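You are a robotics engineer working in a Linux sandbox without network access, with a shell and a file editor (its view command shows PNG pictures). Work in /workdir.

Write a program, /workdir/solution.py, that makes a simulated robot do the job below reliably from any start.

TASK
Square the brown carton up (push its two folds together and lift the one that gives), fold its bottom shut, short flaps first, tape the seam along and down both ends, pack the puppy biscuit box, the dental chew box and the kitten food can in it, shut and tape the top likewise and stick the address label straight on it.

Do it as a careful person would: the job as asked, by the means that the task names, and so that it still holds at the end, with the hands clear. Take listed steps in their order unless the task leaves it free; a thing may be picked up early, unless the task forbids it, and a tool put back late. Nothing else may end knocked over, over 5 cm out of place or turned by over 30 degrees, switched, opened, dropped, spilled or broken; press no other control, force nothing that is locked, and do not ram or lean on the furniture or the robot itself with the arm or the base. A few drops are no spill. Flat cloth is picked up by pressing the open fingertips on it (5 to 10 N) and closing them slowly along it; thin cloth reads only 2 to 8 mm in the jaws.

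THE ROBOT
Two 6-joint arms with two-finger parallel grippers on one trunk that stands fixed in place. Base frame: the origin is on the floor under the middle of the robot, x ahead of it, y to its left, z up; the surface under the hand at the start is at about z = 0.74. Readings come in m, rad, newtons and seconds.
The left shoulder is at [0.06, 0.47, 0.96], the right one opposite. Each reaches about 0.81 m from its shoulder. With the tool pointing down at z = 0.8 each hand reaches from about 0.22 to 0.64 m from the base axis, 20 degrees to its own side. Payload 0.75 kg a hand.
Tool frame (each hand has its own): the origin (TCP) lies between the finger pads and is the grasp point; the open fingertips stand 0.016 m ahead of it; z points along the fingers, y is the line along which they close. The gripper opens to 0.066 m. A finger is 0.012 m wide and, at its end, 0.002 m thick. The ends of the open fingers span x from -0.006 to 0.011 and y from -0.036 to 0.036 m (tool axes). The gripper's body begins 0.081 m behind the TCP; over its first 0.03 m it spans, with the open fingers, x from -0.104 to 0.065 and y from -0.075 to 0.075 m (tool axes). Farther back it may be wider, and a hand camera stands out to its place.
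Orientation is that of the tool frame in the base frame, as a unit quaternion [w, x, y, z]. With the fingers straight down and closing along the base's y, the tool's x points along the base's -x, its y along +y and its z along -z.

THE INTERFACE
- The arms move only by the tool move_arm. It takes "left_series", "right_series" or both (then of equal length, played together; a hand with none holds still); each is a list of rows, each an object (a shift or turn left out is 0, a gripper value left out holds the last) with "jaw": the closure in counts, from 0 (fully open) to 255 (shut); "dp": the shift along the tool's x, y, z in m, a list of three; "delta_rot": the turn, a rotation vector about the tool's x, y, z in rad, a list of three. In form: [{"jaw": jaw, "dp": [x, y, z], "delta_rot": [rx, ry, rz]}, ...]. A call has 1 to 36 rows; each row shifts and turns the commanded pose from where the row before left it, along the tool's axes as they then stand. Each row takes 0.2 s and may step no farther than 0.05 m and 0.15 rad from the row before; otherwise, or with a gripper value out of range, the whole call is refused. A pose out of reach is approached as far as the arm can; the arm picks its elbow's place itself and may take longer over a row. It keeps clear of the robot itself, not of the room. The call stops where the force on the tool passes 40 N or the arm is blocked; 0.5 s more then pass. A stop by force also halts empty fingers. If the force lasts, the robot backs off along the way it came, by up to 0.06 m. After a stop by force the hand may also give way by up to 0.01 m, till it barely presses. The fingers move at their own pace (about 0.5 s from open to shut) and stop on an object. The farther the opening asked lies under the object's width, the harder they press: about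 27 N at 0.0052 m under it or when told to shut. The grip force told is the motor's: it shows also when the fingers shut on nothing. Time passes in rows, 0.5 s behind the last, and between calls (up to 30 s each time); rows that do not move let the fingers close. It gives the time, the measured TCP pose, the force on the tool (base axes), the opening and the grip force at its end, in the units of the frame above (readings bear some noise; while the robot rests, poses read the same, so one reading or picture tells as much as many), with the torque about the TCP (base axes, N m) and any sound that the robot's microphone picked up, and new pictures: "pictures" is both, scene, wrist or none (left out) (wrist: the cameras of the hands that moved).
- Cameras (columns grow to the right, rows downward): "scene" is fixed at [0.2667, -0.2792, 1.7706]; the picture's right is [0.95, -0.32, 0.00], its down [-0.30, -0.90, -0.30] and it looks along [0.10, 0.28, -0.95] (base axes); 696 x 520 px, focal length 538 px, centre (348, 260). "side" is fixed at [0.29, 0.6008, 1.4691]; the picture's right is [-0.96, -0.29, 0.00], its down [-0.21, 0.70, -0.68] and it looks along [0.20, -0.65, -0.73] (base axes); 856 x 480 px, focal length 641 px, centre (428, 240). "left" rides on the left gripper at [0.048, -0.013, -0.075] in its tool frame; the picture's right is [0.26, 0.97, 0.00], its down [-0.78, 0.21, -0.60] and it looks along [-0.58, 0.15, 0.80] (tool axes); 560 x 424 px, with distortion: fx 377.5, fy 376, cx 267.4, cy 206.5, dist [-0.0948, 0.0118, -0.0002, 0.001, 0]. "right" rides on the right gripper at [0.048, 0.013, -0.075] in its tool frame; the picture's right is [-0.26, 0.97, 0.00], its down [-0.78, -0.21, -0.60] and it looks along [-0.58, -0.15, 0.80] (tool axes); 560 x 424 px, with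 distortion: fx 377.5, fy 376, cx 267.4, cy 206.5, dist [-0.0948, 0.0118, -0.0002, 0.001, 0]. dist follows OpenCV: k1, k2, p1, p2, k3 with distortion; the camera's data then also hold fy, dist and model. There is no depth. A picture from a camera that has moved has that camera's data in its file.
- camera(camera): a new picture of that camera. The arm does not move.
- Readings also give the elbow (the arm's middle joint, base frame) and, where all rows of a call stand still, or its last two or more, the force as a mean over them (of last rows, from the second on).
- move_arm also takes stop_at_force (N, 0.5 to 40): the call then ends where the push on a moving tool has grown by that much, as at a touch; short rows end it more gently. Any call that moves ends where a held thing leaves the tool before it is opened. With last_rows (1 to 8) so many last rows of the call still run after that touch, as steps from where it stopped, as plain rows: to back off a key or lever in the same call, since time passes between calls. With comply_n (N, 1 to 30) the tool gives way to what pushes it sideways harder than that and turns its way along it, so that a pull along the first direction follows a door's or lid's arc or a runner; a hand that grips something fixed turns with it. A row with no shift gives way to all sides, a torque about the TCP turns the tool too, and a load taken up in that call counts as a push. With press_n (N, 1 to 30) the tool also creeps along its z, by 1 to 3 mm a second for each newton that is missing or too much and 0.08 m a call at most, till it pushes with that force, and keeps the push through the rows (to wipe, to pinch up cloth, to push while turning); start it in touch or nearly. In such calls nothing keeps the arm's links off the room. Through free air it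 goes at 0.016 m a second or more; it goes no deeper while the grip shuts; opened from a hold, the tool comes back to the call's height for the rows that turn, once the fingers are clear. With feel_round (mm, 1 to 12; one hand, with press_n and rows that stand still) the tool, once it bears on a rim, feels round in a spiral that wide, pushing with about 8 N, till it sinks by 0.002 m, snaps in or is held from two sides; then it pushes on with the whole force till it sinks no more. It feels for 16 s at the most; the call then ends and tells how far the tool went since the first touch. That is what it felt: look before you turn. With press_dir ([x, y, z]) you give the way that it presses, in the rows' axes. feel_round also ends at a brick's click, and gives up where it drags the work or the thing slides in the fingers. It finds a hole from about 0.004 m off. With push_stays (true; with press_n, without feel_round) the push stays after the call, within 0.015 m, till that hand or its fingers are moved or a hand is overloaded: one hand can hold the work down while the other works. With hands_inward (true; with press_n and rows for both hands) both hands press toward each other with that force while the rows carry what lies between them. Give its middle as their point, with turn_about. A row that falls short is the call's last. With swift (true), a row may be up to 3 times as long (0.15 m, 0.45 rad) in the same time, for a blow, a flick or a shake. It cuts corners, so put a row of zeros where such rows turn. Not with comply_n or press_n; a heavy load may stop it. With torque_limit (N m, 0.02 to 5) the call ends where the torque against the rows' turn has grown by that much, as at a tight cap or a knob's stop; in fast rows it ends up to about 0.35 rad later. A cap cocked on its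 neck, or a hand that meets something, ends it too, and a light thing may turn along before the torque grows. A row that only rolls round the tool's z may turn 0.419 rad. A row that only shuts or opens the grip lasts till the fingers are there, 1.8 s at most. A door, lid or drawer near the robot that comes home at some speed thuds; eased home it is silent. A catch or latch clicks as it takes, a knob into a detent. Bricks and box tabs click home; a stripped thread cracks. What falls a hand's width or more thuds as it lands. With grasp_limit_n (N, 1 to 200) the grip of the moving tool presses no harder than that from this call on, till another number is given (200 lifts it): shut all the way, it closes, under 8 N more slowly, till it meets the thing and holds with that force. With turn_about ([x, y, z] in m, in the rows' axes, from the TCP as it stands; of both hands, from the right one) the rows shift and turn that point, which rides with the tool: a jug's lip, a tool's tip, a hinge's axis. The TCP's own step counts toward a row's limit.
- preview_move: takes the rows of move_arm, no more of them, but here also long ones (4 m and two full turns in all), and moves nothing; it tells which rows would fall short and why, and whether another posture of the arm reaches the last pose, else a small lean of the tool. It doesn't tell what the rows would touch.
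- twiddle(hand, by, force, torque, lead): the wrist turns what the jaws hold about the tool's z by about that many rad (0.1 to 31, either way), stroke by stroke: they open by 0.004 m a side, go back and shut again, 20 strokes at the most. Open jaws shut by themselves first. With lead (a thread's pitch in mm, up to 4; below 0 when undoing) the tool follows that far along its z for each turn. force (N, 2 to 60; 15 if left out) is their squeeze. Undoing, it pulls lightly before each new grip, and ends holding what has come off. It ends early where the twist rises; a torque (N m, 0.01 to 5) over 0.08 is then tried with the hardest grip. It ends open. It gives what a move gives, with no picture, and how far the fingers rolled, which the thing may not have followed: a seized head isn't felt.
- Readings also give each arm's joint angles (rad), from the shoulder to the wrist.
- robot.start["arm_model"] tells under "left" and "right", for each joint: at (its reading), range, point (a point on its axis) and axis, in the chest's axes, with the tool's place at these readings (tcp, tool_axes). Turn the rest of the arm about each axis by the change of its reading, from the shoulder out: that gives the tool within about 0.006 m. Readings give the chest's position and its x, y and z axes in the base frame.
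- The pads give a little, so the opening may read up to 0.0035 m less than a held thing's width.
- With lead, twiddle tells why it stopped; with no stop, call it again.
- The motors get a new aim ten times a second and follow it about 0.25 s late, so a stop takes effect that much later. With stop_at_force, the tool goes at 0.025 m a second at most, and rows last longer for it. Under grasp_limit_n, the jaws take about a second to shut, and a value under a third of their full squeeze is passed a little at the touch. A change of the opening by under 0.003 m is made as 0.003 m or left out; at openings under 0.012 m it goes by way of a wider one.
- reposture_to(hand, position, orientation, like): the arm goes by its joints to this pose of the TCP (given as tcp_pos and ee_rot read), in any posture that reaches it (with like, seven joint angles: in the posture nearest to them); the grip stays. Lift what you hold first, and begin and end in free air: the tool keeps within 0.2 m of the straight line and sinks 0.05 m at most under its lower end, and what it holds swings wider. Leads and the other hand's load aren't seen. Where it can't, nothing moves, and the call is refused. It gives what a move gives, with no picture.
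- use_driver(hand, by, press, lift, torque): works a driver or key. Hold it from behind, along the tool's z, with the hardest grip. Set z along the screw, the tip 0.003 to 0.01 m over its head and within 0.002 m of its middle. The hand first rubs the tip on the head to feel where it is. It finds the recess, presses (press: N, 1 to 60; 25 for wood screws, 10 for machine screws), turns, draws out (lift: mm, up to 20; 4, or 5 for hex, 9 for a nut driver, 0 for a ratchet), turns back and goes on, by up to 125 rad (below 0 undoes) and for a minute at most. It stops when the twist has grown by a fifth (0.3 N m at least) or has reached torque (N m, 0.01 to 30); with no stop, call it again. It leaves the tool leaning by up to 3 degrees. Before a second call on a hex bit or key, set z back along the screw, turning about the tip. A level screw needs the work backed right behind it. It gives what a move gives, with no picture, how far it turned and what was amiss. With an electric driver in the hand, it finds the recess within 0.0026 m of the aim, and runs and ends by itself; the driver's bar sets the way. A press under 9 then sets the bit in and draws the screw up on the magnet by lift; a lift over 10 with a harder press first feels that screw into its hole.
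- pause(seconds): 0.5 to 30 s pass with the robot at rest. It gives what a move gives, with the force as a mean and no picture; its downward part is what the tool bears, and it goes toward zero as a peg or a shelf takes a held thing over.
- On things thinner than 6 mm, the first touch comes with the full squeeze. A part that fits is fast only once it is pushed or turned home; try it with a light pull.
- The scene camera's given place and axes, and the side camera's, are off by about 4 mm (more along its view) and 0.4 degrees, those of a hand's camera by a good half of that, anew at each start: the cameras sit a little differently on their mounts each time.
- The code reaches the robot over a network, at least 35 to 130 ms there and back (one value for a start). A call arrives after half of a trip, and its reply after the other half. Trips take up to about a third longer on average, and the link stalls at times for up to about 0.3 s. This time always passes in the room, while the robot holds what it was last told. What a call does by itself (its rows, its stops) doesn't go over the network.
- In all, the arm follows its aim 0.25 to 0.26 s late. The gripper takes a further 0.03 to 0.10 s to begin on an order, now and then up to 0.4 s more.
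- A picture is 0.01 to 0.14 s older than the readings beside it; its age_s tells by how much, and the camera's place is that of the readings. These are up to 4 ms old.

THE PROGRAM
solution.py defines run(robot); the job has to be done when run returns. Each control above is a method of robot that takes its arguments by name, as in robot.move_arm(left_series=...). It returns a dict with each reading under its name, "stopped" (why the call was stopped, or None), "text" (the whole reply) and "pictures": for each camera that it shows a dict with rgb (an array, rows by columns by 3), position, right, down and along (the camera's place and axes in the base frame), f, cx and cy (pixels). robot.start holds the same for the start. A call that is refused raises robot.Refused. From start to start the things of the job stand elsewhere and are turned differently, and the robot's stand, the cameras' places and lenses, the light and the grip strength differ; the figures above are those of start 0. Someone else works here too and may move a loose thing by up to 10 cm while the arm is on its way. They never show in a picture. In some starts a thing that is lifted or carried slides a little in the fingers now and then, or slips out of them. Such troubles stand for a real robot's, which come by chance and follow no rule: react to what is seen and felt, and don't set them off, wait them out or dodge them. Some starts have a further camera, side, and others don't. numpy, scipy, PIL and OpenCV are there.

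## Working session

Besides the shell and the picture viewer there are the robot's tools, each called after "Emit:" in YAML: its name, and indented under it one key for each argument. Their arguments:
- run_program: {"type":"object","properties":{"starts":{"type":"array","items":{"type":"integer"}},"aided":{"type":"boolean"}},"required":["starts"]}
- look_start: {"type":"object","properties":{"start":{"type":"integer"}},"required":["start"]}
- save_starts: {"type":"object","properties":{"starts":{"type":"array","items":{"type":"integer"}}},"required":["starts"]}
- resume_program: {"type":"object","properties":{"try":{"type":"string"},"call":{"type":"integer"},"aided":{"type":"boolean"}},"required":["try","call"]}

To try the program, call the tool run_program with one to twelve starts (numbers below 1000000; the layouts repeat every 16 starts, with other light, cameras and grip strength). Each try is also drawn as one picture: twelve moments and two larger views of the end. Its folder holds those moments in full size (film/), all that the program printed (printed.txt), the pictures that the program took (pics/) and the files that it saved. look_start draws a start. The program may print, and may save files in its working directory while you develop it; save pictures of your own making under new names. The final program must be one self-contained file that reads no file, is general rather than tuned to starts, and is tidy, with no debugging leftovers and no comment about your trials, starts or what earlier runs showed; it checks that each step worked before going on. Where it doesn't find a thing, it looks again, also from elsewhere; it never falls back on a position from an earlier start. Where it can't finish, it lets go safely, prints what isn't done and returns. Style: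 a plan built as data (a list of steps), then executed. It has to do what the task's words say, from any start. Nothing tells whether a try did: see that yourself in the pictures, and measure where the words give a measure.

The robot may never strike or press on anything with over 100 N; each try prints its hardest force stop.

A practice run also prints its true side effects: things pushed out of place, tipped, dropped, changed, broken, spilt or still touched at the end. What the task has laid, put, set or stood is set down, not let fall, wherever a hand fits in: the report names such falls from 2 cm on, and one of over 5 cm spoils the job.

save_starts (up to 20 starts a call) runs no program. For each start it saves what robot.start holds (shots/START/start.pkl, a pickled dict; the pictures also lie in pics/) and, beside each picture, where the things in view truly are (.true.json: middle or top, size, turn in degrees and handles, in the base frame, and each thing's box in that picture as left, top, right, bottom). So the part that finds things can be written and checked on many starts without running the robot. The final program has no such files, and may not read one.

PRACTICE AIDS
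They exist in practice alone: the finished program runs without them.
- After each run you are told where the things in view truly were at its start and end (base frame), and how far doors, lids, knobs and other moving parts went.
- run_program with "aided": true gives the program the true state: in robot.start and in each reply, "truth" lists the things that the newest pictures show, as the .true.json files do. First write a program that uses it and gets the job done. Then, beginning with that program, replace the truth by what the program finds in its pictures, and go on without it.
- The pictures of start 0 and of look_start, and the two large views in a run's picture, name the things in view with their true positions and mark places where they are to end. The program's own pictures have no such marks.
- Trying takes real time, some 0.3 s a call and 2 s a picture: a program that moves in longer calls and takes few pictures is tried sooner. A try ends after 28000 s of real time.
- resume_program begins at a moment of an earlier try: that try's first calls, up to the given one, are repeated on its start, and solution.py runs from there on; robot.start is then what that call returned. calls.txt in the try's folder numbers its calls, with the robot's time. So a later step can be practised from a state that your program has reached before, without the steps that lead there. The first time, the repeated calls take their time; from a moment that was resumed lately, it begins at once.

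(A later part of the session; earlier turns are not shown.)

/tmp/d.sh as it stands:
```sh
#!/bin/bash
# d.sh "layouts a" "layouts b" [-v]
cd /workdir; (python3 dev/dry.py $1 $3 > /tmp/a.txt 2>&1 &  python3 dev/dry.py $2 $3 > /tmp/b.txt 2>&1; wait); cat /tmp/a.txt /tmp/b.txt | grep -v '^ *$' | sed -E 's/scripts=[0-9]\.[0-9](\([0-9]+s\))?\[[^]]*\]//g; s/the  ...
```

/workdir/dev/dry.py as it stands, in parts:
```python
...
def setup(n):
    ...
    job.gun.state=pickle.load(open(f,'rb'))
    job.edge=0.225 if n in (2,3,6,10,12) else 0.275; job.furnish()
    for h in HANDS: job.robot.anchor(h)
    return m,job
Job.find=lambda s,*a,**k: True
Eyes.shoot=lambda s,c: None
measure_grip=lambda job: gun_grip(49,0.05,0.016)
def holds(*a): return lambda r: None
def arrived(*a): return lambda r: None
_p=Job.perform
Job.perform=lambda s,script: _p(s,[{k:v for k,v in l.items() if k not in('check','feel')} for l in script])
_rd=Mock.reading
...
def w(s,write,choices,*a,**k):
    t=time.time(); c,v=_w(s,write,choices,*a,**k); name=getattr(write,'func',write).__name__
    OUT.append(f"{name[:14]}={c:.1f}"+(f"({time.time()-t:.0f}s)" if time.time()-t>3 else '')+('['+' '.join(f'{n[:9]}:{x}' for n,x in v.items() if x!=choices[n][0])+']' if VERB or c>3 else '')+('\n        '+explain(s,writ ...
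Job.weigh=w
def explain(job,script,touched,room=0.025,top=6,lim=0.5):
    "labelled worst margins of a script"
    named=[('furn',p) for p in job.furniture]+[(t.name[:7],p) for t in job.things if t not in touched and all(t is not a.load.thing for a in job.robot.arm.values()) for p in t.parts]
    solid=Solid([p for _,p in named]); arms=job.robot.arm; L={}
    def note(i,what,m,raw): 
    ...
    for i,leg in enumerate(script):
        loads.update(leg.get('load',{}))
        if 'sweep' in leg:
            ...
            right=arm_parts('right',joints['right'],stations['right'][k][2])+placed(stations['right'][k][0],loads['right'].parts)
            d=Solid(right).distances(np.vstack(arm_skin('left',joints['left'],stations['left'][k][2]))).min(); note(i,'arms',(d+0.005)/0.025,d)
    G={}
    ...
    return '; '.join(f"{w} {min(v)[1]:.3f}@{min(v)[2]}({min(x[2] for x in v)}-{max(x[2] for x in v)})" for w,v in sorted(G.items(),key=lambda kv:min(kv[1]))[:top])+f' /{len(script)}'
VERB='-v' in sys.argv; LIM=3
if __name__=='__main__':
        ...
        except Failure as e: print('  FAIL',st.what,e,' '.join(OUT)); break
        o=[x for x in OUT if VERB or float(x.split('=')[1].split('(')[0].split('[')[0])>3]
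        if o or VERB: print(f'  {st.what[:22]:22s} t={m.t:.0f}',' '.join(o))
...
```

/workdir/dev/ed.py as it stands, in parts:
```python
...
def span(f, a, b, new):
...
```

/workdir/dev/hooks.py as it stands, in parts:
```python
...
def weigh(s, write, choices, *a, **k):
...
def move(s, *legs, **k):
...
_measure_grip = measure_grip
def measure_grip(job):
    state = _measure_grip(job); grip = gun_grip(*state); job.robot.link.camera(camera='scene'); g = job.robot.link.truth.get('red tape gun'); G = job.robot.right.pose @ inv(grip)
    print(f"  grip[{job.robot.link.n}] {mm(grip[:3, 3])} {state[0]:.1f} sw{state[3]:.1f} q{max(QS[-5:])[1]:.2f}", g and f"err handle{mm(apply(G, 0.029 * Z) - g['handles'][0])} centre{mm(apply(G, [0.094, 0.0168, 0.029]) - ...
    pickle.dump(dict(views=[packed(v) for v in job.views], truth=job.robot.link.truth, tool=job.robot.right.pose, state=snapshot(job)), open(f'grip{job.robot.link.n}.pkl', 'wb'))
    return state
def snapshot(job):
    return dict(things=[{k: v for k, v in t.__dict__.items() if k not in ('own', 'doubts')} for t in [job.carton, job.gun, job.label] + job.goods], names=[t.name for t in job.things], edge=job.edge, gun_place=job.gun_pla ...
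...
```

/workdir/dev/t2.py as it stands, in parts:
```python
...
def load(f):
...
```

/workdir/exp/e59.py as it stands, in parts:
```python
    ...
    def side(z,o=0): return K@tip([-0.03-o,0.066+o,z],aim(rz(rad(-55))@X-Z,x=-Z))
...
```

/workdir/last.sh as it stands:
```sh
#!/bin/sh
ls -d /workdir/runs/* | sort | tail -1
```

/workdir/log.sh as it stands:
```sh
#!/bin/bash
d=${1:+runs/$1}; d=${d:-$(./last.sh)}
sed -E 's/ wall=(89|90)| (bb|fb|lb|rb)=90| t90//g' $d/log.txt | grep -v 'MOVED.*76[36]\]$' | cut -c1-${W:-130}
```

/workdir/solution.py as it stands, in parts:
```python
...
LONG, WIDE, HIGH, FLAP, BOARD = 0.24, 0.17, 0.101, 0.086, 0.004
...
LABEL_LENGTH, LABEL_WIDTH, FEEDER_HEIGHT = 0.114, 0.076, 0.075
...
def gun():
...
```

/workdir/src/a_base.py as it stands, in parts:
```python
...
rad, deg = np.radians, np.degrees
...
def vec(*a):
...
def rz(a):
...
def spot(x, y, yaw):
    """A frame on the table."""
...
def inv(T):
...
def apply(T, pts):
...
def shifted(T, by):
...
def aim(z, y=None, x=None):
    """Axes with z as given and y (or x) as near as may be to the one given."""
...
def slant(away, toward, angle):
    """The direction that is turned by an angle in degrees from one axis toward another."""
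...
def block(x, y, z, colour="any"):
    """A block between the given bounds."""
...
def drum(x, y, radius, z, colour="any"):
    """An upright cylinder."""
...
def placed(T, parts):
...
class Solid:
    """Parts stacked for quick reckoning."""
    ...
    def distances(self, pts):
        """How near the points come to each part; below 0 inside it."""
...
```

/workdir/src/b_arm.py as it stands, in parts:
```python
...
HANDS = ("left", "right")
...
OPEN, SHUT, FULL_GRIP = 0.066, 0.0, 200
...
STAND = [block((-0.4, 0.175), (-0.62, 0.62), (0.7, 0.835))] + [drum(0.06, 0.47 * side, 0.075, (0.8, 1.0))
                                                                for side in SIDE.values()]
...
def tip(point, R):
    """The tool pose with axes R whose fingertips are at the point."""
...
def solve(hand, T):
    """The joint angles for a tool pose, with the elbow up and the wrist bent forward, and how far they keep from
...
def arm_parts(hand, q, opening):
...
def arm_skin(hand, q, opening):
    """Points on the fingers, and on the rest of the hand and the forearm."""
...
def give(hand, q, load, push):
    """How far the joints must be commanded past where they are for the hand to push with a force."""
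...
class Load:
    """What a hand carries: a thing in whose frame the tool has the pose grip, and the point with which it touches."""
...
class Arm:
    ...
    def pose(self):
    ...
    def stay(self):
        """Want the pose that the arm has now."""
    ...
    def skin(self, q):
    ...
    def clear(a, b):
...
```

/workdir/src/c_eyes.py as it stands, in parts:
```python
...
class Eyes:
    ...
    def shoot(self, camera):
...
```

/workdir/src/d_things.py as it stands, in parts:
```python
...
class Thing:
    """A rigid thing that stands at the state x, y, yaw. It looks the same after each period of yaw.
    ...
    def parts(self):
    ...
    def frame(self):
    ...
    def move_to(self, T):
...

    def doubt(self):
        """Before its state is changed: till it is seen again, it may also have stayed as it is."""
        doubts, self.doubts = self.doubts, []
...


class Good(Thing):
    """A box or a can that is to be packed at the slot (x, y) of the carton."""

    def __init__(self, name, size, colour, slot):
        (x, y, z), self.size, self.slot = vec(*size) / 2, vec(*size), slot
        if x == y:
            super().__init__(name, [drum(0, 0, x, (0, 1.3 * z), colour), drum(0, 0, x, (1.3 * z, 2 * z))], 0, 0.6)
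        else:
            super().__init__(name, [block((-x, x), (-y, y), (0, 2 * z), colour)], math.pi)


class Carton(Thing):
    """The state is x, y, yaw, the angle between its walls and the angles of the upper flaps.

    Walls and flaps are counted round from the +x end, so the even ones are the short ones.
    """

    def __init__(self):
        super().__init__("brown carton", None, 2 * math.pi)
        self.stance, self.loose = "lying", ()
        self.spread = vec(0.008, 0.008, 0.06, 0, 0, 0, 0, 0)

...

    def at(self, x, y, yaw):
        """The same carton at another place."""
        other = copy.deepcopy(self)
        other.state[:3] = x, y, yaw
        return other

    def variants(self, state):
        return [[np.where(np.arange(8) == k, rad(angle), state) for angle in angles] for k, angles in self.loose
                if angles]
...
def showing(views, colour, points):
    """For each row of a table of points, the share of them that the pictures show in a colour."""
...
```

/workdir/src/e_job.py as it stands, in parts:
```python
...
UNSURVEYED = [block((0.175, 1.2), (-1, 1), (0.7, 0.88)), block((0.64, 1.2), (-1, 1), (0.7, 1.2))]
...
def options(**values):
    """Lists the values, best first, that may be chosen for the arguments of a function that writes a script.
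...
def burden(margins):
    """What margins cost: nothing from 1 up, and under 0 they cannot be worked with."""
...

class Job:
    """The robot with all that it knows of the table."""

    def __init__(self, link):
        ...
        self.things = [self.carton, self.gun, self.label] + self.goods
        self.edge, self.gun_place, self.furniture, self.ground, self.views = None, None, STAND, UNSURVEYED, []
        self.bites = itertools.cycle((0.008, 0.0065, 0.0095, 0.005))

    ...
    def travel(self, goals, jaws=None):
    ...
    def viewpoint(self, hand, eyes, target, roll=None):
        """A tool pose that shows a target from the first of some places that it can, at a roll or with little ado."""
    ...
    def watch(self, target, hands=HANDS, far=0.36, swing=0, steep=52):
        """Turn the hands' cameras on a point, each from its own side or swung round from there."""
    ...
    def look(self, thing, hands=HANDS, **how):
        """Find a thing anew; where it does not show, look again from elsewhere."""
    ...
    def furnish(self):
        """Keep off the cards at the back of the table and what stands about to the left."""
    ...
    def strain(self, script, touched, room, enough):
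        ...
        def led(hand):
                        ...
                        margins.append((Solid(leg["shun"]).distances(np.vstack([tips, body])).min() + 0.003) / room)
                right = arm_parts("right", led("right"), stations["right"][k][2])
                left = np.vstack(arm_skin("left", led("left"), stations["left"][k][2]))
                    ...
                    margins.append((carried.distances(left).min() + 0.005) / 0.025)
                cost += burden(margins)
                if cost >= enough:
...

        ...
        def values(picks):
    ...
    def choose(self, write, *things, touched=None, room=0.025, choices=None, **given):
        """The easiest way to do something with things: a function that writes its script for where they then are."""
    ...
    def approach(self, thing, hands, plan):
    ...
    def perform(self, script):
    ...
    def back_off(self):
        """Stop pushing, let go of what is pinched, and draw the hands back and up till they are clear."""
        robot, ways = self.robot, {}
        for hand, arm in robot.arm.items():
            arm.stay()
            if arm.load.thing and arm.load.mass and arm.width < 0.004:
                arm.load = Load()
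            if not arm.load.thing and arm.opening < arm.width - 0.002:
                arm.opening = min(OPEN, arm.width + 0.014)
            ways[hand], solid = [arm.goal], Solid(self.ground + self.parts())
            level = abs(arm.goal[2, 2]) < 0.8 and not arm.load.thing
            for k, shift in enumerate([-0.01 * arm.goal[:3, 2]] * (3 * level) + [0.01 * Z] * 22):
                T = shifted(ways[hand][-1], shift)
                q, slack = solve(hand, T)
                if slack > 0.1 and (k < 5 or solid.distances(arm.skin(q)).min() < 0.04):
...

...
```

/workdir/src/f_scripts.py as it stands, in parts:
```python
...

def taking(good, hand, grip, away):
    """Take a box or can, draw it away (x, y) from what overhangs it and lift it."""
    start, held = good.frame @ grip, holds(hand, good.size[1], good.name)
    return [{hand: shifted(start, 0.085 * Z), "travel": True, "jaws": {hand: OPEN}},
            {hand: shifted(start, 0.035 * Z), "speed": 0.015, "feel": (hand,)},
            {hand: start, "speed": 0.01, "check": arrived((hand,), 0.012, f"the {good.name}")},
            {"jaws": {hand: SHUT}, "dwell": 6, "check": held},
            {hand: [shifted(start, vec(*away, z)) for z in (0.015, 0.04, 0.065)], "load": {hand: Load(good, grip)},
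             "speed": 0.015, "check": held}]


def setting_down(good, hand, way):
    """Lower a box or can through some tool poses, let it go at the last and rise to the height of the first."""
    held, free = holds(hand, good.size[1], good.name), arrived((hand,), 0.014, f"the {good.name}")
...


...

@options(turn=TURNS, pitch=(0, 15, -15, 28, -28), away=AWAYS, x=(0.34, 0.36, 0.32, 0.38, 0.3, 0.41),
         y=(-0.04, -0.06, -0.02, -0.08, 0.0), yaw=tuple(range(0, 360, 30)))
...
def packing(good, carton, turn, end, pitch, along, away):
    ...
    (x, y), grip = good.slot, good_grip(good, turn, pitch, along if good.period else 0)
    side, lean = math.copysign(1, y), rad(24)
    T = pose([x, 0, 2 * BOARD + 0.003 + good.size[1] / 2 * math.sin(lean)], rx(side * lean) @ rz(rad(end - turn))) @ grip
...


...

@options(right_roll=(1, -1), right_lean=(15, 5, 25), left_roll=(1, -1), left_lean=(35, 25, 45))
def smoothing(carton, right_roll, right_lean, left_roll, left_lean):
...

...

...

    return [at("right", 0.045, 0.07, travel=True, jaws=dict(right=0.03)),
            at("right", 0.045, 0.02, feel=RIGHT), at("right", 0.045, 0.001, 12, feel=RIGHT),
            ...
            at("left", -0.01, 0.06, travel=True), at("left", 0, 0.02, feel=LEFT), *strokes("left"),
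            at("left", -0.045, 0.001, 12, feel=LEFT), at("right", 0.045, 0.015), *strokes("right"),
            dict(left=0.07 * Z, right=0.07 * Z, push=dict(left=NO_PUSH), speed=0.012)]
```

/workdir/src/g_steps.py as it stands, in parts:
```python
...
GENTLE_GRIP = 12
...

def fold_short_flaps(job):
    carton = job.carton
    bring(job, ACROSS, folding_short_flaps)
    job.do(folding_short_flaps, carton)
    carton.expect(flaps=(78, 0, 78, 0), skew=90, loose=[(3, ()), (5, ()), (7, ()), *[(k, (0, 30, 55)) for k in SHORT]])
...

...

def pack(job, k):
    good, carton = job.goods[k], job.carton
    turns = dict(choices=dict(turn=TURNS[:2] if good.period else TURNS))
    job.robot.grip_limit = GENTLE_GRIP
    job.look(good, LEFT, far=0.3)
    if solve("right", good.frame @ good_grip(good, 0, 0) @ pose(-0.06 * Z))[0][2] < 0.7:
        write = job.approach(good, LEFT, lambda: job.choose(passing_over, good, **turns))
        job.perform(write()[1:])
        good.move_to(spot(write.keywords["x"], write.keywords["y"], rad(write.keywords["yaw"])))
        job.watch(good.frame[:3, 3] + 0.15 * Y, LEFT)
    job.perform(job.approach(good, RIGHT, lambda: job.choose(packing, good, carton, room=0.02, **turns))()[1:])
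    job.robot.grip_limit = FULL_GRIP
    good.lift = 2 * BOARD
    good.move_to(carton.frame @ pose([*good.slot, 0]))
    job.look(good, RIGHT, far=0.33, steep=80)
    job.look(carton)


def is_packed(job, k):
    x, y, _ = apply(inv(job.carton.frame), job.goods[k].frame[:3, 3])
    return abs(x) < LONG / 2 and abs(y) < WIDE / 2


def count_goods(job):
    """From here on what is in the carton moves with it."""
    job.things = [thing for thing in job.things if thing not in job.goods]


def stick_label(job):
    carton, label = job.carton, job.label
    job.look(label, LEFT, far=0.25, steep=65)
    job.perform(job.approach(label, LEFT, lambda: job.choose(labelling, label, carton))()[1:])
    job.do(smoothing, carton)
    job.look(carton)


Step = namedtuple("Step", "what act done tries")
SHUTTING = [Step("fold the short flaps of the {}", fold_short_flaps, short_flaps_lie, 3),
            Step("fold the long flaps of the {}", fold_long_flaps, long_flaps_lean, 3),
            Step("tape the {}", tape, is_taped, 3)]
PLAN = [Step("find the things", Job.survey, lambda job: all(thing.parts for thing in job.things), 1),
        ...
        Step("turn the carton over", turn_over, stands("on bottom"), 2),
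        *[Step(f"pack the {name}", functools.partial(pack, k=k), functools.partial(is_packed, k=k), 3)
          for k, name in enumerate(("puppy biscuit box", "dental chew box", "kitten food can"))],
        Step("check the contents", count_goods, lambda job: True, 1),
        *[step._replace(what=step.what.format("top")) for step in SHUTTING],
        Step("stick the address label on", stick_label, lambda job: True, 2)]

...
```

```bash
cd /workdir; cat > /tmp/e2.py <<'E_'
import sys; sys.path.insert(0,'dev'); from ed import *
span(D,'class Good(Thing):','class Carton(','''class Good(Thing):
    """A box or a can that is to be packed, if it can be, at the slot (x, y) of the carton."""

    def __init__(self, name, size, colour, slot):
        (x, y, z), self.size, self.colour, self.slot = vec(*size) / 2, vec(*size), colour, slot
        if x == y:
            super().__init__(name, [drum(0, 0, x, (0, 1.3 * z), colour), drum(0, 0, x, (1.3 * z, 2 * z))], 0, 0.6)
        else:
            super().__init__(name, [block((-x, x), (-y, y), (0, 2 * z), colour)], math.pi)

    def fall(self, T, lift):
        """It has dropped from about the pose T; a box may have landed on its side."""
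        self.doubt()
        self.move_to(T)
        self.lift = lift
        if self.period:
            self.doubts.append(Good(self.name, self.size[[0, 2, 1]], self.colour, self.slot))
            self.doubts[-1].state, self.doubts[-1].lift = self.state.copy(), lift


''')
sub(D,'''    def doubt(self):
''','''    def fall(self, T, lift):
        """It has dropped from about the pose T."""
        self.doubt()
        self.move_to(T)

    def doubt(self):
''')
sub(D,'''        """It has dropped from about the pose T; a box may have landed on its side."""
        self.doubt()
        self.move_to(T)
        self.lift = lift
''','''        """A box may have landed on its side."""
        super().fall(T, lift)
''')
sub(D,'''        """It has dropped from about the pose T."""
        self.doubt()
        self.move_to(T)
''','''        """It has dropped from about the pose T on to something lift high."""
        self.doubt()
        self.move_to(T)
        self.lift = lift
''')
sub(D,'''    def at(self, x, y, yaw):
        """The same carton at another place."""
        other = copy.deepcopy(self)
        other.state[:3] = x, y, yaw
        return other

''','''    def surrounds(self, point):
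        x, y, _ = apply(inv(self.frame), point)
        return self.stance == "on bottom" and abs(x) < LONG / 2 and abs(y) < WIDE / 2

''')
sub(D,'''    def fall(self, T, lift):
        """It has dropped''','''    def at(self, x, y, yaw):
        """The same thing at another place."""
        other = copy.deepcopy(self)
        other.state[:3] = x, y, yaw
        return other

    def fall(self, T, lift):
        """It has dropped''')
span(E,'''        robot, ways = self.robot, {}
        for hand, arm in robot.arm.items():
            arm.stay()''','''            ways[hand], solid =''','''        robot, ways = self.robot, {}
        for arm in robot.arm.values():
            arm.stay()
        robot.move(dict(dwell=5), may_stop=True)
        for hand, arm in robot.arm.items():
            if arm.load.mass and arm.width < 0.012:
                T = arm.pose @ inv(arm.load.grip)
                arm.load.thing.fall(T, 2 * BOARD * self.carton.surrounds(T[:3, 3]))
                arm.load = Load()
            if not arm.load.thing and arm.opening < arm.width - 0.002:
                arm.opening = min(OPEN, arm.width + 0.014)
''')
# ---- goods
span(F,'def taking(good, hand, grip, away):','def setting_down','''def taking(good, hand, grip, away):
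    """Take a box or can, draw it away (x, y) from what overhangs it and lift it."""
    start, held = good.frame @ grip, holds(hand, good.size[1], good.name)
    return [{hand: shifted(start, 0.085 * Z), "travel": True, "jaws": {hand: OPEN}},
            {hand: shifted(start, 0.035 * Z), "speed": 0.012, "feel": (hand,),
             "check": arrived((hand,), 0.012, f"the {good.name}")},
            {hand: start, "speed": 0.008, "check": arrived((hand,), 0.012, f"the {good.name}")},
            {"jaws": {hand: SHUT}, "dwell": 6, "check": held},
            {hand: [shifted(start, vec(*away, z)) for z in (0.015, 0.04, 0.065)], "load": {hand: Load(good, grip)},
             "speed": 0.015, "check": held}]


''')
span(F,'@options(turn=TURNS, pitch=(0, 15, -15, 28, -28), away=AWAYS','''    side, lean = math.copysign''','''@options(heading=tuple(range(180, 540, 30)), far=(0.04, 0.06, 0.08), roll=(0, 90, 180, -90), lean=(0, 15, 30))
def nudging(good, hand, heading, far, roll, lean):
    """Press on a box or can and slide it out to where there is room round it."""
    way = rz(rad(heading))[:, 0]
    R, top = aim(slant(-Z, -way, lean), x=way) @ rz(rad(roll)), good.frame[:3, 3] + good.size[2] * Z

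    def at(done, up, force=0.0, **more):
        return {hand: tip(top + done * far * way + up * Z, R), "push": {hand: -force * Z}, "speed": 0.008, **more}

    moved = [apply(shifted(good.frame, done * far * way), skin(good.own, 0.02)) for done in (0.5, 1)]
    room = apply(shifted(good.frame, far * way), skin([drum(0, 0, 0.05, (0.05, 0.09))], 0.02))
    return [at(0, 0.07, travel=True, jaws={hand: OPEN}), at(0, 0.05, jaws={hand: 0.02}, dwell=2),
            at(0, 0.015, feel=(hand,)), at(0, 0, 4, dwell=1), at(0.5, 0, 4, sweep=moved[0]), at(1, 0, 4, sweep=moved[1]),
            at(1, 0.012), at(1, 0.07, sweep=room)]


@options(turn=TURNS, pitch=(0, 15, -15, 28, -28), along=(0, 0.02, -0.02), away=AWAYS,
         x=(0.34, 0.36, 0.32, 0.38, 0.3, 0.41), y=(-0.04, -0.06, -0.02, -0.08, 0.0), yaw=tuple(range(0, 360, 30)))
def passing_over(good, turn, pitch, along, away, x, y, yaw):
    """Set a box or can down with the left hand where the right one can take it."""
    goal, grip = spot(x, y, rad(yaw)), good_grip(good, turn, pitch, along if good.period else 0)
    room = [drum(0, 0, 0.085, (0.11, 0.13))] + good.own
    return [*taking(good, "left", grip, away), *standing_on_table(good, "left", grip, goal),
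            dict(sweep=apply(goal, skin(room, 0.04)))]


@options(turn=TURNS, end=(0, 180), pitch=(0, 10, -10, 20, -20), along=(0, 0.015, -0.015), away=AWAYS,
         slot=tuple(itertools.product((0, 0.036, -0.043, 0.06, -0.06), (0.05, -0.05))))
def packing(good, carton, turn, end, pitch, along, away, slot):
    """Set a box or can down in a slot. The hand only just fits between the long flaps, so it leans over and goes in
    by a zigzag: first the fingers, then the lower end of its body, then the upper end."""
    (x, y), grip = slot, good_grip(good, turn, pitch, along if good.period else 0)
''')
span(G,'def pack(job, k):','Step = namedtuple','''def pack(job, k):
    good, carton = job.goods[k], job.carton
    turns = dict(turn=TURNS[:2] if good.period else TURNS)

    def plan(writer, *things, **how):
        return job.choose(writer, good, *things, **how)

    def handle(hand, writer, *things, **how):
        """Where the hand has no room to take it, it is first slid out."""
        if job.weigh(functools.partial(writer, good, *things), {**writer.options, **how["choices"]}, (good, *things))[0] > 8:
            write = job.approach(good, (hand,), lambda: plan(nudging, hand=hand))
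            job.perform(write()[1:])
            good.state[:2] += write.keywords["far"] * rz(rad(write.keywords["heading"]))[:2, 0]
            job.look(good, (hand,), far=0.3)
        write = job.approach(good, (hand,), lambda: plan(writer, *things, **how))
        job.perform(write()[1:])
        return write.keywords

    job.robot.grip_limit = GENTLE_GRIP
    job.look(good, LEFT, far=0.3)
    if is_packed(job, k):
        return
    if solve("right", good.frame @ good_grip(good, 0, 0) @ pose(-0.06 * Z))[0][2] < 0.7:
        place = handle("left", passing_over, choices=turns)
        good.move_to(spot(place["x"], place["y"], rad(place["yaw"])))
        job.watch(good.frame[:3, 3] + 0.15 * Y, LEFT)
    choices = dict(turns, slot=(good.slot,))
    if any(other is not good and is_packed(job, n) and np.linalg.norm(apply(carton.frame, [*other.slot, 0])[:2]
           - other.state[:2]) > 0.025 for n, other in enumerate(job.goods)):
        choices = turns
    slot = handle("right", packing, carton, room=0.02, choices=choices)["slot"]
    job.robot.grip_limit = FULL_GRIP
    good.lift = 2 * BOARD
    good.move_to(carton.frame @ pose([*slot, 0]))
    job.look(good, RIGHT, far=0.33, steep=80)
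    job.look(carton)


def is_packed(job, k):
    return job.carton.surrounds(job.goods[k].frame[:3, 3])


def take_label(job):
    carton, label = job.carton, job.label
    job.robot.left.load = Load()
    job.look(label, LEFT, far=0.25, steep=65)
    write = job.approach(label, LEFT, lambda: job.choose(labelling, label, carton))
    job.laying = write()[-3:]
    job.perform(write()[1:-2])


def label_is_off(job):
    """Whether the hand has gone off with the label, and the feeder shows none."""
    points = skin(job.label.parts[:1], 0.01)[None]
    views = [job.eyes.shoot(camera) for camera in job.eyes.fixed]
    return bool(job.robot.left.load.thing) and showing(views, "white", points)[0] < 0.2


def stick_label(job):
    carton = job.carton
    job.stuck = None
    if job.robot.left.opening == SHUT:
        job.perform(job.laying)
    job.do(smoothing, carton)
    job.look(carton)
    stuck = Thing(job.label.name, job.label.own[:1], math.pi)
    stuck.state, stuck.lift = vec(0, 0, 0), carton.top - FEEDER_HEIGHT
    stuck.move_to(carton.frame @ pose(LABEL_LANE * Y))
    job.look(stuck, far=0.3, steep=70)
    job.stuck = inv(carton.frame) @ stuck.frame


def label_is_straight(job):
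    return job.stuck is not None and abs(job.stuck[1, 0]) < 0.1 and abs(job.stuck[1, 3]) < WIDE / 2 - 0.025


''')
sub(G,'''        Step("check the contents", count_goods, lambda job: True, 1),
''','')
sub(G,'''        Step("stick the address label on", stick_label, lambda job: True, 2)]''','''        Step("take the address label", take_label, label_is_off, 3),
        Step("stick the label on", stick_label, label_is_straight, 3)]''')
sub(G,'''def fold_short_flaps(job):
    carton = job.carton
''','''def fold_short_flaps(job):
    carton = job.carton
    job.things = [thing for thing in job.things if thing not in job.goods or not carton.surrounds(thing.frame[:3, 3])]
''')
sub(G,"functools.partial(is_packed, k=k), 3)","functools.partial(is_packed, k=k), 4)")
sub(E,'''        self.edge, self.gun_place, self.furniture, self.ground, self.views = None, None, STAND, UNSURVEYED, []''','''        self.furniture, self.ground, self.views = STAND, UNSURVEYED, []
        self.edge = self.gun_place = self.laying = self.stuck = None''')
sub(F,'right_lean=(15, 5, 25), left_roll=(1, -1), left_lean=(35, 25, 45))','right_lean=(15, 25, 35, 5), left_roll=(1, -1), left_lean=(35, 45, 25))')
sub(F,'at("right", 0.045,','at("right", 0.047,',0)
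sub(F,'at("left", -0.045,','at("left", -0.047,',0)
sub('dev/dry.py',"measure_grip=lambda job: gun_grip(49,0.05,0.016)","""def measure_grip(job):
    middle=apply(job.robot.right.pose@inv(gun_grip(*GUN_HANGS)),[0.15,0,0.029])
    for bearing in (180,140):
        eyes=[middle+far*rz(job.carton.state[2]+rad(bearing+aside))@slant(X,Z,up) for far in (0.3,0.26,0.36) for aside in (0,-12,12,-24) for up in (20,32,8)]
        job.travel(dict(left=job.viewpoint('left',eyes,middle)),dict(left=OPEN))
    return vec(49,0.05,0.016,0,0)""")
sub('dev/dry.py',"job.furnish()","job.gun_place=job.gun.frame; job.furnish()")
sub('dev/dry.py',"not in('check','feel')","not in('check','feel','unless')")
sub('dev/dry.py',"for p in t.parts]","for p in t.parts+placed(t.frame,t.halo)]")
sub('dev/dry.py',"note(i,'arms',(d+0.005)/0.025,d)","note(i,'arms',(d-0.005)/0.03,d)")
E_
python3 /tmp/e2.py; time W=330 /tmp/d.sh "4 2 8" "11 0 12"
```

```text
== 4 gun [ 0.396 -0.426  0.239]
  square  scripts=7453.5(5s)[along:0.035 right_til:25 left_roll:-1 slide:0.05]
        l-body-puppy b -0.018@18(18-18); r-tips-tape gu -0.018@3(2-9); l-body-address -0.009@17(3-17); sweep-tape gu 0.003@20(20-20); r-body-tape gu 0.004@3(3-8); l-tips-puppy b 0.002@3(3-5) /21
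        write=3.5(12s)[y:-0.01 along:0.035 left_tilt:15 left_roll:-1 left_alon:0.04 left_drag:-1]
        l-body-kitten  0.003@25(12-26); l-body-address 0.004@27(27-27) /30
        
        l-body-kitten  0.003@16(3-17); l-body-address 0.004@18(18-18) /21
        squaring=3.3(4s)[along:0.035 left_tilt:15 left_roll:-1]
        l-body-kitten  0.003@16(3-17); l-body-address 0.004@18(18-18) /21
  fold the long flaps of t=198 write=4.0(17s)[left_swiv:30 press_end:-1 press_way:(1, -4, -0.042) press_swi:-10]
        arms -0.001@27(21-27) /89
        
        arms -0.002@15(8-16); r-q4 0.026@0(0-10) /77
        folding_long_f=4.0(3s)[left_swiv:30 press_end:-1 press_way:(1, -4, -0.042) press_swi:-10]
        arms -0.001@15(9-15) /35
  pack the puppy biscuit t=456 passing_over=2051.8(4s)[pitch:28 along:-0.02 away:(-0.025, 0) x:0.38 y:0.0 yaw:270]
        l-tips-address -0.010@2(1-2); sweep-brown c -0.001@9(9-9); l-tips-brown c 0.000@6(6-6) /10
        passing_over=6.3(3s)[turn:180 x:0.36 y:-0.02]
        sweep-brown c -0.000@9(9-9); l-body-brown c -0.000@5(5-8); l-tips-brown c -0.002@6(5-6); l-tips-address 0.002@2(2-2) /10
  pack the dental chew b t=522 passing_over=4.1(5s)[pitch:28 along:-0.02 x:0.3 y:0.0 yaw:300]
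        sweep-brown c -0.000@9(9-9) /10
        passing_over=4.1(5s)[pitch:28 along:-0.02 x:0.3 y:0.0 yaw:300]
        sweep-brown c -0.000@9(9-9) /10
  FAIL pack the kitten food can the right arm finds no free way passing_over=6.0(4s)[turn:180 x:0.36 y:-0.02]
        sweep-brown c -0.000@9(9-9); l-body-brown c -0.000@5(5-8); l-tips-brown c -0.002@6(5-6) /10
        passing_over=6.0(5s)[turn:180 x:0.36 y:-0.02]
        sweep-brown c -0.000@9(9-9); l-body-brown c -0.000@5(5-8); l-tips-brown c -0.002@6(5-6) /10
        packing=0.0 packing=0.0
  end t 575 calls 137 cpu 129
== 2 gun [ 0.333 -0.575  0.248]
  FAIL square the carton up the arms have no room for squaring scripts=1036.6(5s)[along:0.035 left_tilt:15 right_til:15 left_roll:-1 slide:0.03]
        l-body-dental  -0.006@18(16-18); l-tips-dental  -0.004@3(3-18); l-body-kitten  0.004@15(14-15); sweep-tape gu 0.005@20(20-20) /21
        write=1008.0(12s)[x:0.4 y:-0.15 along:0.035 left_tilt:15 right_til:15 left_roll:-1 left_alon:0.04]
        l-tips-dental  -0.008@27(12-27); l-body-kitten  0.003@24(12-26); l-q4 0.106@26(26-26); l-body-puppy b 0.008@27(27-27) /30
        squaring=1036.6(5s)[along:0.035 left_tilt:15 right_til:15 left_roll:-1 slide:0.03]
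        l-body-dental  -0.006@18(16-18); l-tips-dental  -0.004@3(3-18); l-body-kitten  0.004@15(14-15); sweep-tape gu 0.005@20(20-20) /21
  end t 2 calls 2 cpu 22
== 8 gun [ 0.449 -0.502  0.12 ]
  fold the long flaps of t=198 write=4.0(19s)[left_swiv:30 press_end:-1 press_way:(1, -4, -0.042) press_swi:-10]
        arms -0.001@27(21-27) /89
        
        arms -0.002@15(8-16); r-q4 0.026@0(0-10) /77
        folding_long_f=4.0[left_swiv:30 press_end:-1 press_way:(1, -4, -0.042) press_swi:-10]
        arms -0.001@15(9-15) /35
  pack the puppy biscuit t=429 passing_over=5.8(4s)[turn:180 x:0.36 y:-0.02]
         /10
        passing_over=5.8(3s)[turn:180 x:0.36 y:-0.02]
         /10
  FAIL pack the dental chew box the left arm finds no free way passing_over=5.5(4s)[turn:180 along:0.02 y:-0.02]
         /10
        passing_over=5.5(4s)[turn:180 along:0.02 y:-0.02]
         /10
  end t 455 calls 110 cpu 81
== 11 gun [ 0.4   -0.553  0.199]
  fold the long flaps of t=183 write=4.0(21s)[left_swiv:30 press_end:-1 press_way:(1, -4, -0.042) press_swi:-10]
        arms -0.001@27(21-27) /89
        
        arms -0.002@15(8-16); r-q4 0.026@10(0-10) /77
        folding_long_f=4.0[left_swiv:30 press_end:-1 press_way:(1, -4, -0.042) press_swi:-10]
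        arms -0.001@15(9-15) /35
  FAIL pack the puppy biscuit box the left arm finds no free way passing_over=6.4(3s)[turn:180 pitch:-15 along:-0.02 away:(-0.025, 0) x:0.36]
        l-tips-address -0.002@2(2-2) /10
        passing_over=6.4[turn:180 pitch:-15 along:-0.02 away:(-0.025, 0) x:0.36]
        l-tips-address -0.002@2(2-2) /10
  end t 372 calls 82 cpu 73
== 0 gun [ 0.378 -0.544  0.08 ]
  fold the long flaps of t=177 write=4.0(19s)[left_swiv:30 press_end:-1 press_way:(1, -4, -0.042) press_swi:-10]
        arms -0.001@27(21-27) /89
        
        arms -0.002@15(8-16); r-q4 0.026@0(0-10) /77
        folding_long_f=4.0[left_swiv:30 press_end:-1 press_way:(1, -4, -0.042) press_swi:-10]
        arms -0.001@15(9-15) /35
  pack the kitten food c t=550 passing_over=6.1(6s)[turn:180 x:0.32 y:0.0]
         /10
        passing_over=6.1(6s)[turn:180 x:0.32 y:0.0]
         /10
  end t 886 calls 214 cpu 130
== 12 gun [ 0.344 -0.497  0.029]
  square  write=4.4(13s)[x:0.42 yaw:95 along:0.035 left_tilt:15 right_til:25 left_roll:-1 slide:0.03]
        sweep-kitten  0.000@4(4-4); r-body-tape gu 0.002@12(12-17); l-q4 0.054@26(25-29); sweep-tape gu 0.004@29(29-29) /30
  FAIL pack the puppy biscuit box the left arm finds no free way passing_over=1019.4[turn:180 away:(-0.025, 0) x:0.32 y:-0.06]
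        l-tips-address -0.009@2(1-2); l-body-brown c -0.002@5(5-8); sweep-brown c -0.000@9(9-9); l-tips-brown c -0.001@5(5-6); l-q1 0.089@6(6-6) /10
        nudging=0.0 passing_over=6.4(3s)[turn:180 along:-0.02 x:0.36 y:-0.02]
        sweep-brown c -0.000@9(9-9); l-body-brown c 0.003@5(5-8); l-tips-brown c -0.001@8(8-8); l-tips-kitten  0.003@6(6-6) /10
  end t 387 calls 88 cpu 64
real	4m28.184s
user	7m59.754s
sys	0m12.896s
```

```bash
cd /workdir; cat > /tmp/e3.py <<'E_'
import sys; sys.path.insert(0,'dev'); from ed import *
span(E,'''                right = arm_parts("right", led("right")''','''                cost += burden(margins)''','''                openings = {hand: way[k][2] for hand, way in stations.items()}
                between_arms = room_between(joints, openings, placed(stations["right"][k][0], loads["right"].parts))
                margins.append((between_arms + 0.005) / 0.025)
                if between_arms < 0.08:
                    margins.append((room_between({hand: led(hand) for hand in HANDS}, openings) - 0.006) / 0.022)
''')
sub(E,'''class Job:''','''def room_between(joints, openings, carried=()):
    """How near the left arm comes to the right one and to the parts that this carries."""
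    right = Solid([*arm_parts("right", joints["right"], openings["right"]), *carried])
    return right.distances(np.vstack(arm_skin("left", joints["left"], openings["left"]))).min()


class Job:''')
sub('dev/dry.py',"Job.find=lambda s,*a,**k: True","Job.find=lambda s,t,*a,**k: t.doubts.clear() or True")
sub('dev/dry.py',"note(i,'arms',(d-0.005)/0.03,d)","note(i,'arms',(d+0.005)/0.025,d); d=room_between({h:joints[h]+give(h,joints[h],loads[h],P[h]) for h in HANDS},{h:stations[h][k][2] for h in HANDS}); note(i,'led',(d-0.006)/0.022,d)")
sub('dev/dry.py',"        loads.update(leg.get('load',{}))","        loads.update(leg.get('load',{})); P={**(P if i else {h:a.push for h,a in arms.items()}),**leg.get('push',{})}")
sub('dev/dry.py',"VERB='-v' in sys.argv; LIM=3","VERB='-v' in sys.argv; LIM=float(os.environ.get('LIM',3))")
sub('dev/dry.py',"if VERB or c>3 else","if VERB or c>LIM else")
sub('dev/dry.py',".split('[')[0])>3]",".split('[')[0])>LIM]")
E_
python3 /tmp/e3.py; time LIM=0.8 W=260 /tmp/d.sh "0" "12" | grep -v "^ *$"
```

```text
== 0 gun [ 0.378 -0.544  0.08 ]
  square  
        sweep-tape gu 0.004@20(20-20) /21
        squaring=1.2[along:0.035 right_til:15 left_roll:-1 slide:0.07]
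        sweep-tape gu 0.004@20(20-20) /21
  fold the long flaps of t=177 write=4.4(13s)[left_swiv:30 press_end:-1 press_way:(1, -4, -0.042) press_swi:-10]
        led 0.008@27(26-27); arms -0.001@27(27-27) /89
        led 0.008@15(14-15); arms -0.001@15(15-15) /77
        folding_long_f=4.4[left_swiv:30 press_end:-1 press_way:(1, -4, -0.042) press_swi:-10]
        led 0.008@15(14-15); arms -0.001@15(15-15) /35
  fold the long flaps of t=613 write=2.4(18s)[yaw:-18 left_swiv:15 press_end:-1 press_way:(1, -4, -0.042) hold_pitc:62 last_lead:62 rise:0.09 change:0.0]
        led 0.009@27(20-27); arms -0.001@27(27-27) /89
        led 0.009@15(8-15); arms -0.001@15(15-15) /77
        folding_long_f=2.1[left_swiv:15 press_end:-1 press_way:(1, -4, -0.042)]
        led 0.009@15(8-15); arms -0.001@15(15-15) /35
  tape the top           t=746 taping=1.2[last_lead:62 rise:0.09 change:0.0]
        led 0.006@15(15-15) /35
  end t 817 calls 207 cpu 67
== 12 gun [ 0.344 -0.497  0.029]
  square  write=4.4(8s)[x:0.42 yaw:95 along:0.035 left_tilt:15 right_til:25 left_roll:-1 slide:0.03]
        sweep-kitten  0.000@4(4-4); r-body-tape gu 0.002@12(12-17); l-q4 0.054@26(25-29); sweep-tape gu 0.004@29(29-29) /30
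        dragging=1.7[]
        sweep-kitten  0.000@4(4-4) /9
        r-body-tape gu 0.002@3(3-8); l-q4 0.054@17(16-20); sweep-tape gu 0.004@20(20-20) /21
        squaring=2.6[along:0.035 left_tilt:15 right_til:25 left_roll:-1 slide:0.03]
        r-body-tape gu 0.002@3(3-8); l-q4 0.054@17(16-20); sweep-tape gu 0.004@20(20-20) /21
  fold the long flaps of t=216 write=3.4(18s)[x:0.36 yaw:-18 press_end:-1 press_way:(1, -4, -0.042) press_swi:-10 bow:-0.03]
        led 0.015@27(27-27) /89
        scripts=1098.3(6s)[left_swiv:15 press_way:(1, -4, -0.042) press_swi:10]
        led -0.001@8(7-15); arms 0.002@9(8-9) /77
        scripts=1098.3(6s)[left_swiv:15 press_way:(1, -4, -0.042) press_swi:10]
        led -0.001@8(7-15); arms 0.002@9(8-9) /77
        folding_long_f=2.4[left_swiv:15 press_end:-1 press_way:(1, -4, -0.042)]
        led 0.008@15(8-15); arms -0.001@15(15-15) /35
  pack the puppy biscuit t=445 passing_over=1016.4[turn:180 away:(-0.025, 0)]
        l-tips-address -0.009@2(1-2); l-body-brown c -0.001@6(5-8); l-tips-brown c -0.001@8(8-8); sweep-brown c 0.005@9(9-9) /10
        passing_over=3.7[turn:180]
        l-body-brown c -0.001@6(5-8); l-tips-brown c -0.001@8(8-8); sweep-brown c 0.005@9(9-9) /10
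  pack the dental chew b t=510 passing_over=2.1[pitch:-15 along:0.02 y:-0.02 yaw:90]
        sweep-brown c -0.000@9(9-9) /10
        passing_over=2.1[pitch:-15 along:0.02 y:-0.02 yaw:90]
        sweep-brown c -0.000@9(9-9) /10
  fold the long flaps of t=651 write=2.5(22s)[x:0.38 left_swiv:15 right_swi:15 press_end:-1 press_way:(1, -4, -0.042) hold_pitc:62 last_lead:62 rise:0.09]
        led 0.008@27(20-27); arms -0.001@27(27-27) /89
        led 0.008@15(8-57); arms -0.001@15(15-15) /77
        folding_long_f=2.2[left_swiv:15 right_swi:15 press_end:-1 press_way:(1, -4, -0.042)]
        led 0.008@15(8-15); arms -0.001@15(15-15) /35
  end t 858 calls 213 cpu 90
real	1m30.923s
user	2m35.559s
sys	0m1.964s
```

```bash
cd /workdir; grep -h "plan folding_long\|plan passing" runs/124_start*/log.txt | sort | uniq -c | cut -c1-130; grep -c "meet the other" runs/1[12]*/log.txt | grep -v ":0"; for s in 12; do W=190 ./log.sh 124_start$s | sed -n '8,88p' | grep -vE "plan (scripts|write)" | sed -E 's/ w[0-9]+//g; s/ C\[[^]]*\]//' | cut -c1-140; done
```

```text
      4   plan folding_long_flaps 1.2 left_swivel:15 press_end:-1 press_way:(1, -4, -0.042)
      3   plan folding_long_flaps 1.3 left_swivel:15 press_end:-1 press_way:(1, -4, -0.042)
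      2   plan folding_long_flaps 3.2 left_swivel:30 press_way:(1, -4, -0.042) press_swivel:10
      1   plan folding_long_flaps 3.3 left_swivel:30 press_way:(1, -4, -0.042) press_swivel:10
      8   plan passing_over 0.0 pitch:15
      1   plan passing_over 0.1 pitch:15 away:(-0.025, 0) x:0.36
      1   plan passing_over 0.2 yaw:30
      2   plan passing_over 0.5 away:(-0.025, 0)
      1   plan passing_over 0.6 away:(-0.025, 0)
runs/124_start2/log.txt:2
STEP 1 square the carton up [30] t=54.2
  plan dragging 1.7 left_along:0.04
   .[32] l[364,-35,769] m[1,4,0] F[0,-1,1] r[472,-208,772] m[0,-1,-1] F[1,0,1] y-69 t0 wall=2.0  
   .[33] l[364,-35,751] m[-2,3,-5] F[-5,9,9] r[472,-208,754] m[-4,-3,-4] F[0,-2,7] y-69 t0 wall=2.0  
   .[34] l[420,0,751] m[-15,-15,-6] F[-6,3,10] r[460,-200,754] m[8,-5,-3] F[5,2,3] y-79 t0 wall=2.0  
   .[35] l[420,0,807] m[14,8,-4] F[0,1,-2] r[460,-200,810] m[-2,6,-2] F[0,0,-3] y-84 t0 wall=2.0  
  see[40] brown carton q0.69/1 [463,-92] [95,178,0,0,0,0] err[-2,-1,0] -0.5 | y-84 t0 wall=2.0 
  plan dragging 0.2 left_along:0.04
   .[42] l[414,-6,769] m[2,1,1] F[2,-1,1] r[473,-201,772] m[-2,-1,0] F[-2,0,1] y-84 t0 wall=2.0  
   .[43] l[414,-6,751] m[-3,5,-6] F[-2,6,11] r[473,-201,754] m[-1,-1,-3] F[0,-2,8] y-84 t0 wall=2.0  
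   .[44] l[420,0,751] m[-4,-6,-7] F[-6,6,12] r[460,-200,754] m[5,-6,-3] F[5,1,1] y-85 t0 wall=2.0  
   .[45] l[420,0,807] m[6,1,-3] F[1,0,-2] r[460,-200,810] m[-1,5,-1] F[1,-1,-2] y-86 t0 wall=2.0  
  see[50] brown carton q0.70/1 [464,-95] [94,178,0,0,0,0] err[-1,-1,0] -0.0 | y-86 t0 wall=2.0 
  plan dragging 0.1 left_along:0.04
   .[52] l[418,-8,769] m[-1,0,-1] F[1,-1,0] r[472,-204,772] m[0,1,1] F[0,1,1] y-86 t0 wall=2.0  
   .[53] l[418,-8,751] m[-3,3,-6] F[-3,4,8] r[472,-204,754] m[-5,-4,-4] F[-1,-1,8] y-86 t0 wall=2.0  
   .[54] l[420,0,751] m[-5,-5,-6] F[-3,0,8] r[460,-200,754] m[7,-8,-3] F[4,-2,2] y-86 t0 wall=2.0  
   .[55] l[420,0,807] m[7,2,-4] F[0,0,-3] r[460,-200,810] m[0,8,-1] F[0,-1,-2] y-87 t0 wall=2.0  
  see[60] brown carton q0.70/1 [465,-93] [93,178,0,0,0,0] err[-1,0,0] -0.2 | y-87 t0 wall=2.0 
  plan squaring 4.9 along:0.035 right_tilt:25 left_roll:-1 slide:0.07
  see[63] brown carton q0.70/1 [457,-95] [93,178,0,0,0,0] err[-9,-3,0] 0.2 | y-87 t0 wall=2.0 
   .[64] l[415,33,763] m[-1,-1,0] F[1,-1,1] r[435,-377,772] m[-1,-1,1] F[0,0,1] y-87 t0 wall=2.0  
   .[65] l[415,33,741] m[-1,0,-2] F[0,0,1] r[435,-379,745] m[0,2,3] F[-15,-3,20] y-87 t0 wall=2.0  
   .[66] l[415,33,741] m[0,1,-3] F[-5,5,9] r[435,-379,745] m[1,2,5] F[1,0,-1] y-87 t0 wall=2.0  
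   .[67] l[415,24,743] m[-2,-3,-3] F[-4,12,6] r[434,-368,752] m[-1,0,7] F[1,-8,-2] y-87 t0 wall=2.0  
   .[68] l[415,24,743] m[1,-4,-2] F[-1,21,0] r[434,-368,752] m[-1,0,8] F[1,-20,-2] y-88 t0 wall=2.0  
   .[69] l[415,24,743] m[-33,-48,9] F[-1,2,0] r[434,-366,770] m[-15,46,11] F[2,-1,-2] y-75 t0 wall=2.0  
Trouble, trying to square the carton up: a fingertip slipped off the carton's fold.
   .[70]  y-75 t0 wall=2.0  
   .[71] l[382,-24,802] m[0,0,1] F[0,0,-2] r[419,-321,831] m[1,0,3] F[0,0,-2] y-75 t0 wall=2.0  
  see[76] brown carton q0.64/1 [447,-129] [105,179,0,0,0,0] err[-2,-1,-2] -0.3 | y-75 t0 wall=2.0 
  CHECK FAILED
  plan squaring 2.9 along:-0.035 left_tilt:30 right_roll:-1
  see[79] brown carton q0.53/5 [445,-131] [105,180,0,0,0,0] err[-3,-3,-2] 0.2 | y-75 t0 wall=2.0 
   .[80] l[445,3,763] m[0,-2,-2] F[-2,3,1] r[552,-393,774] m[2,-1,1] F[1,-1,1] y-75 t0 wall=2.0  
   .[81] l[445,3,741] m[-2,2,-3] F[-2,1,2] r[553,-395,748] m[-3,1,-4] F[-3,1,2] y-75 t0 wall=2.0  
   .[82] l[445,3,741] m[0,1,-3] F[-7,9,9] r[553,-395,748] m[-2,1,-4] F[-8,0,6] y-75 t0 wall=2.0  
   .[83] l[447,-5,743] m[2,-2,-3] F[-5,13,4] r[550,-384,754] m[3,-1,-1] F[3,-10,-2] y-76 t0 wall=2.0  
   .[84] l[447,-5,743] m[3,-4,-2] F[-7,23,0] r[550,-384,754] m[2,0,0] F[8,-20,-2] y-76 t0 wall=2.3  
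   TXT 85 stopped in row 4 (right hand): the arm was blocked; the commanded pose is now the measured one
   .[85] l[450,-9,741] m[0,0,0] F[-2,2,0] r[552,-385,764] m[0,0,0] F[-2,-1,0] y-76 t0 wall=6  
Trouble, trying to square the carton up: a move was stopped (stopped in row 4 (right hand): the arm was blocked; the commanded pose is now t
   .[86]  y-76 t0 wall=2.0  
   .[87] l[433,0,785] m[2,-8,16] F[2,-4,-3] r[552,-385,814] m[5,1,9] F[0,0,-2] y-73 t9 wall=2.0  
  see[94] brown carton q0.69/1 [444,-133] [106,179,0,0,0,0] err[-1,-1,-1] -0.1 | y-74 t0 wall=2.0 
  CHECK FAILED
  plan dragging 0.8 left_along:0.04
   .[96] l[381,-58,766] m[1,0,0] F[0,0,2] r[474,-239,769] m[-1,-1,0] F[0,0,2] y-74 t0 wall=2.0  
   .[97] l[381,-58,751] m[-2,5,-6] F[-2,5,8] r[474,-239,754] m[-3,-1,-3] F[-3,-3,8] y-74 t0 wall=2.0  
   .[98] l[412,16,751] m[-4,-6,-5] F[2,-5,2] r[470,-180,754] m[8,-7,-4] F[-3,-5,12] y-81 t0 wall=2.0  
   .[99] l[412,16,804] m[6,3,-5] F[1,0,-2] r[470,-180,807] m[-2,6,-2] F[1,1,-2] y-83 t0 wall=2.0  
  see[104] brown carton q0.67/1 [461,-74] [97,179,0,0,0,0] err[-2,-2,-2] 0.0 | y-83 t0 wall=2.0 
  plan squaring 2.1 along:0.035 left_tilt:15 left_roll:-1 slide:0.05
  see[107] brown carton q0.74/1 [460,-74] [97,180,0,0,0,0] err[-3,-2,-2] 0.3 | y-83 t0 wall=2.0 
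   .[108] l[409,50,763] m[0,-3,-1] F[0,0,1] r[461,-357,777] m[-1,-2,3] F[1,0,0] y-83 t0 wall=2.0  
   .[109] l[409,50,741] m[-1,4,-3] F[-3,3,4] r[461,-359,748] m[-2,0,-3] F[-6,-2,10] y-83 t0 wall=2.0  
   .[110] l[409,50,741] m[0,2,-3] F[-9,12,14] r[461,-359,748] m[-2,0,-3] F[-9,-1,12] y-83 t0 wall=2.0  
   .[111] l[410,41,743] m[2,-1,-5] F[-5,12,2] r[460,-348,757] m[6,-1,-1] F[4,-9,-2] y-83 t0 wall=2.0  
   .[112] l[410,41,743] m[4,-2,-4] F[-7,25,2] r[460,-348,757] m[6,-2,-1] F[4,-21,-2] y-83 t0 wall=2.2  
   .[113] l[410,41,743] m[5,-3,-2] F[-6,25,0] r[460,-346,775] m[6,-3,-2] F[4,-22,0] y-83 t0 wall=8  
   .[114] l[410,41,743] m[2,-5,-4] F[-1,10,-1] r[457,-326,838] m[9,-3,1] F[1,-10,2] y-82 t0 wall=32  
   .[116] l[415,2,803] m[2,-3,0] F[2,-3,-4] r[466,-397,904] m[6,1,-2] F[1,0,-2] y-83 t0 wall=26  
  see[121] brown carton q0.66/1 [467,-125] [97,156,0,0,0,0] err[-1,-1,-2] 0.3 | y-83 t0 wall=26 
  CHECK FAILED
  plan squaring 0.3 along:0.02 left_roll:-1 slide:0.07
  see[124] brown carton q0.66/1 [462,-127] [97,154,0,0,0,0] err[-7,-3,-1] 0.2 | y-83 t0 wall=26 
   .[125] l[426,0,763] m[-3,1,-1] F[0,-2,3] r[475,-389,834] m[1,2,-1] F[1,-1,1] y-83 t0 wall=26  
   .[126] l[426,0,741] m[-3,1,-3] F[-6,6,6] y-83 t0 wall=26  
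   .[127] l[426,0,741] m[-1,0,-4] F[-8,8,11] y-83 t0 wall=26  
   .[128] l[427,-9,743] m[3,-4,-3] F[-7,16,3] r[474,-380,814] m[0,0,2] F[2,-10,2] y-83 t0 wall=28  
   .[131] r[467,-329,970] m[0,-4,4] F[0,1,-2] y-85 t0 wall=80  
  see[136] brown carton q0.68/1 [478,-197] [95,100,0,0,0,0] err[-1,-1,0] 0.2 | y-85 t0 wall=79 
  CHECK FAILED
  plan squaring 0.0 
```

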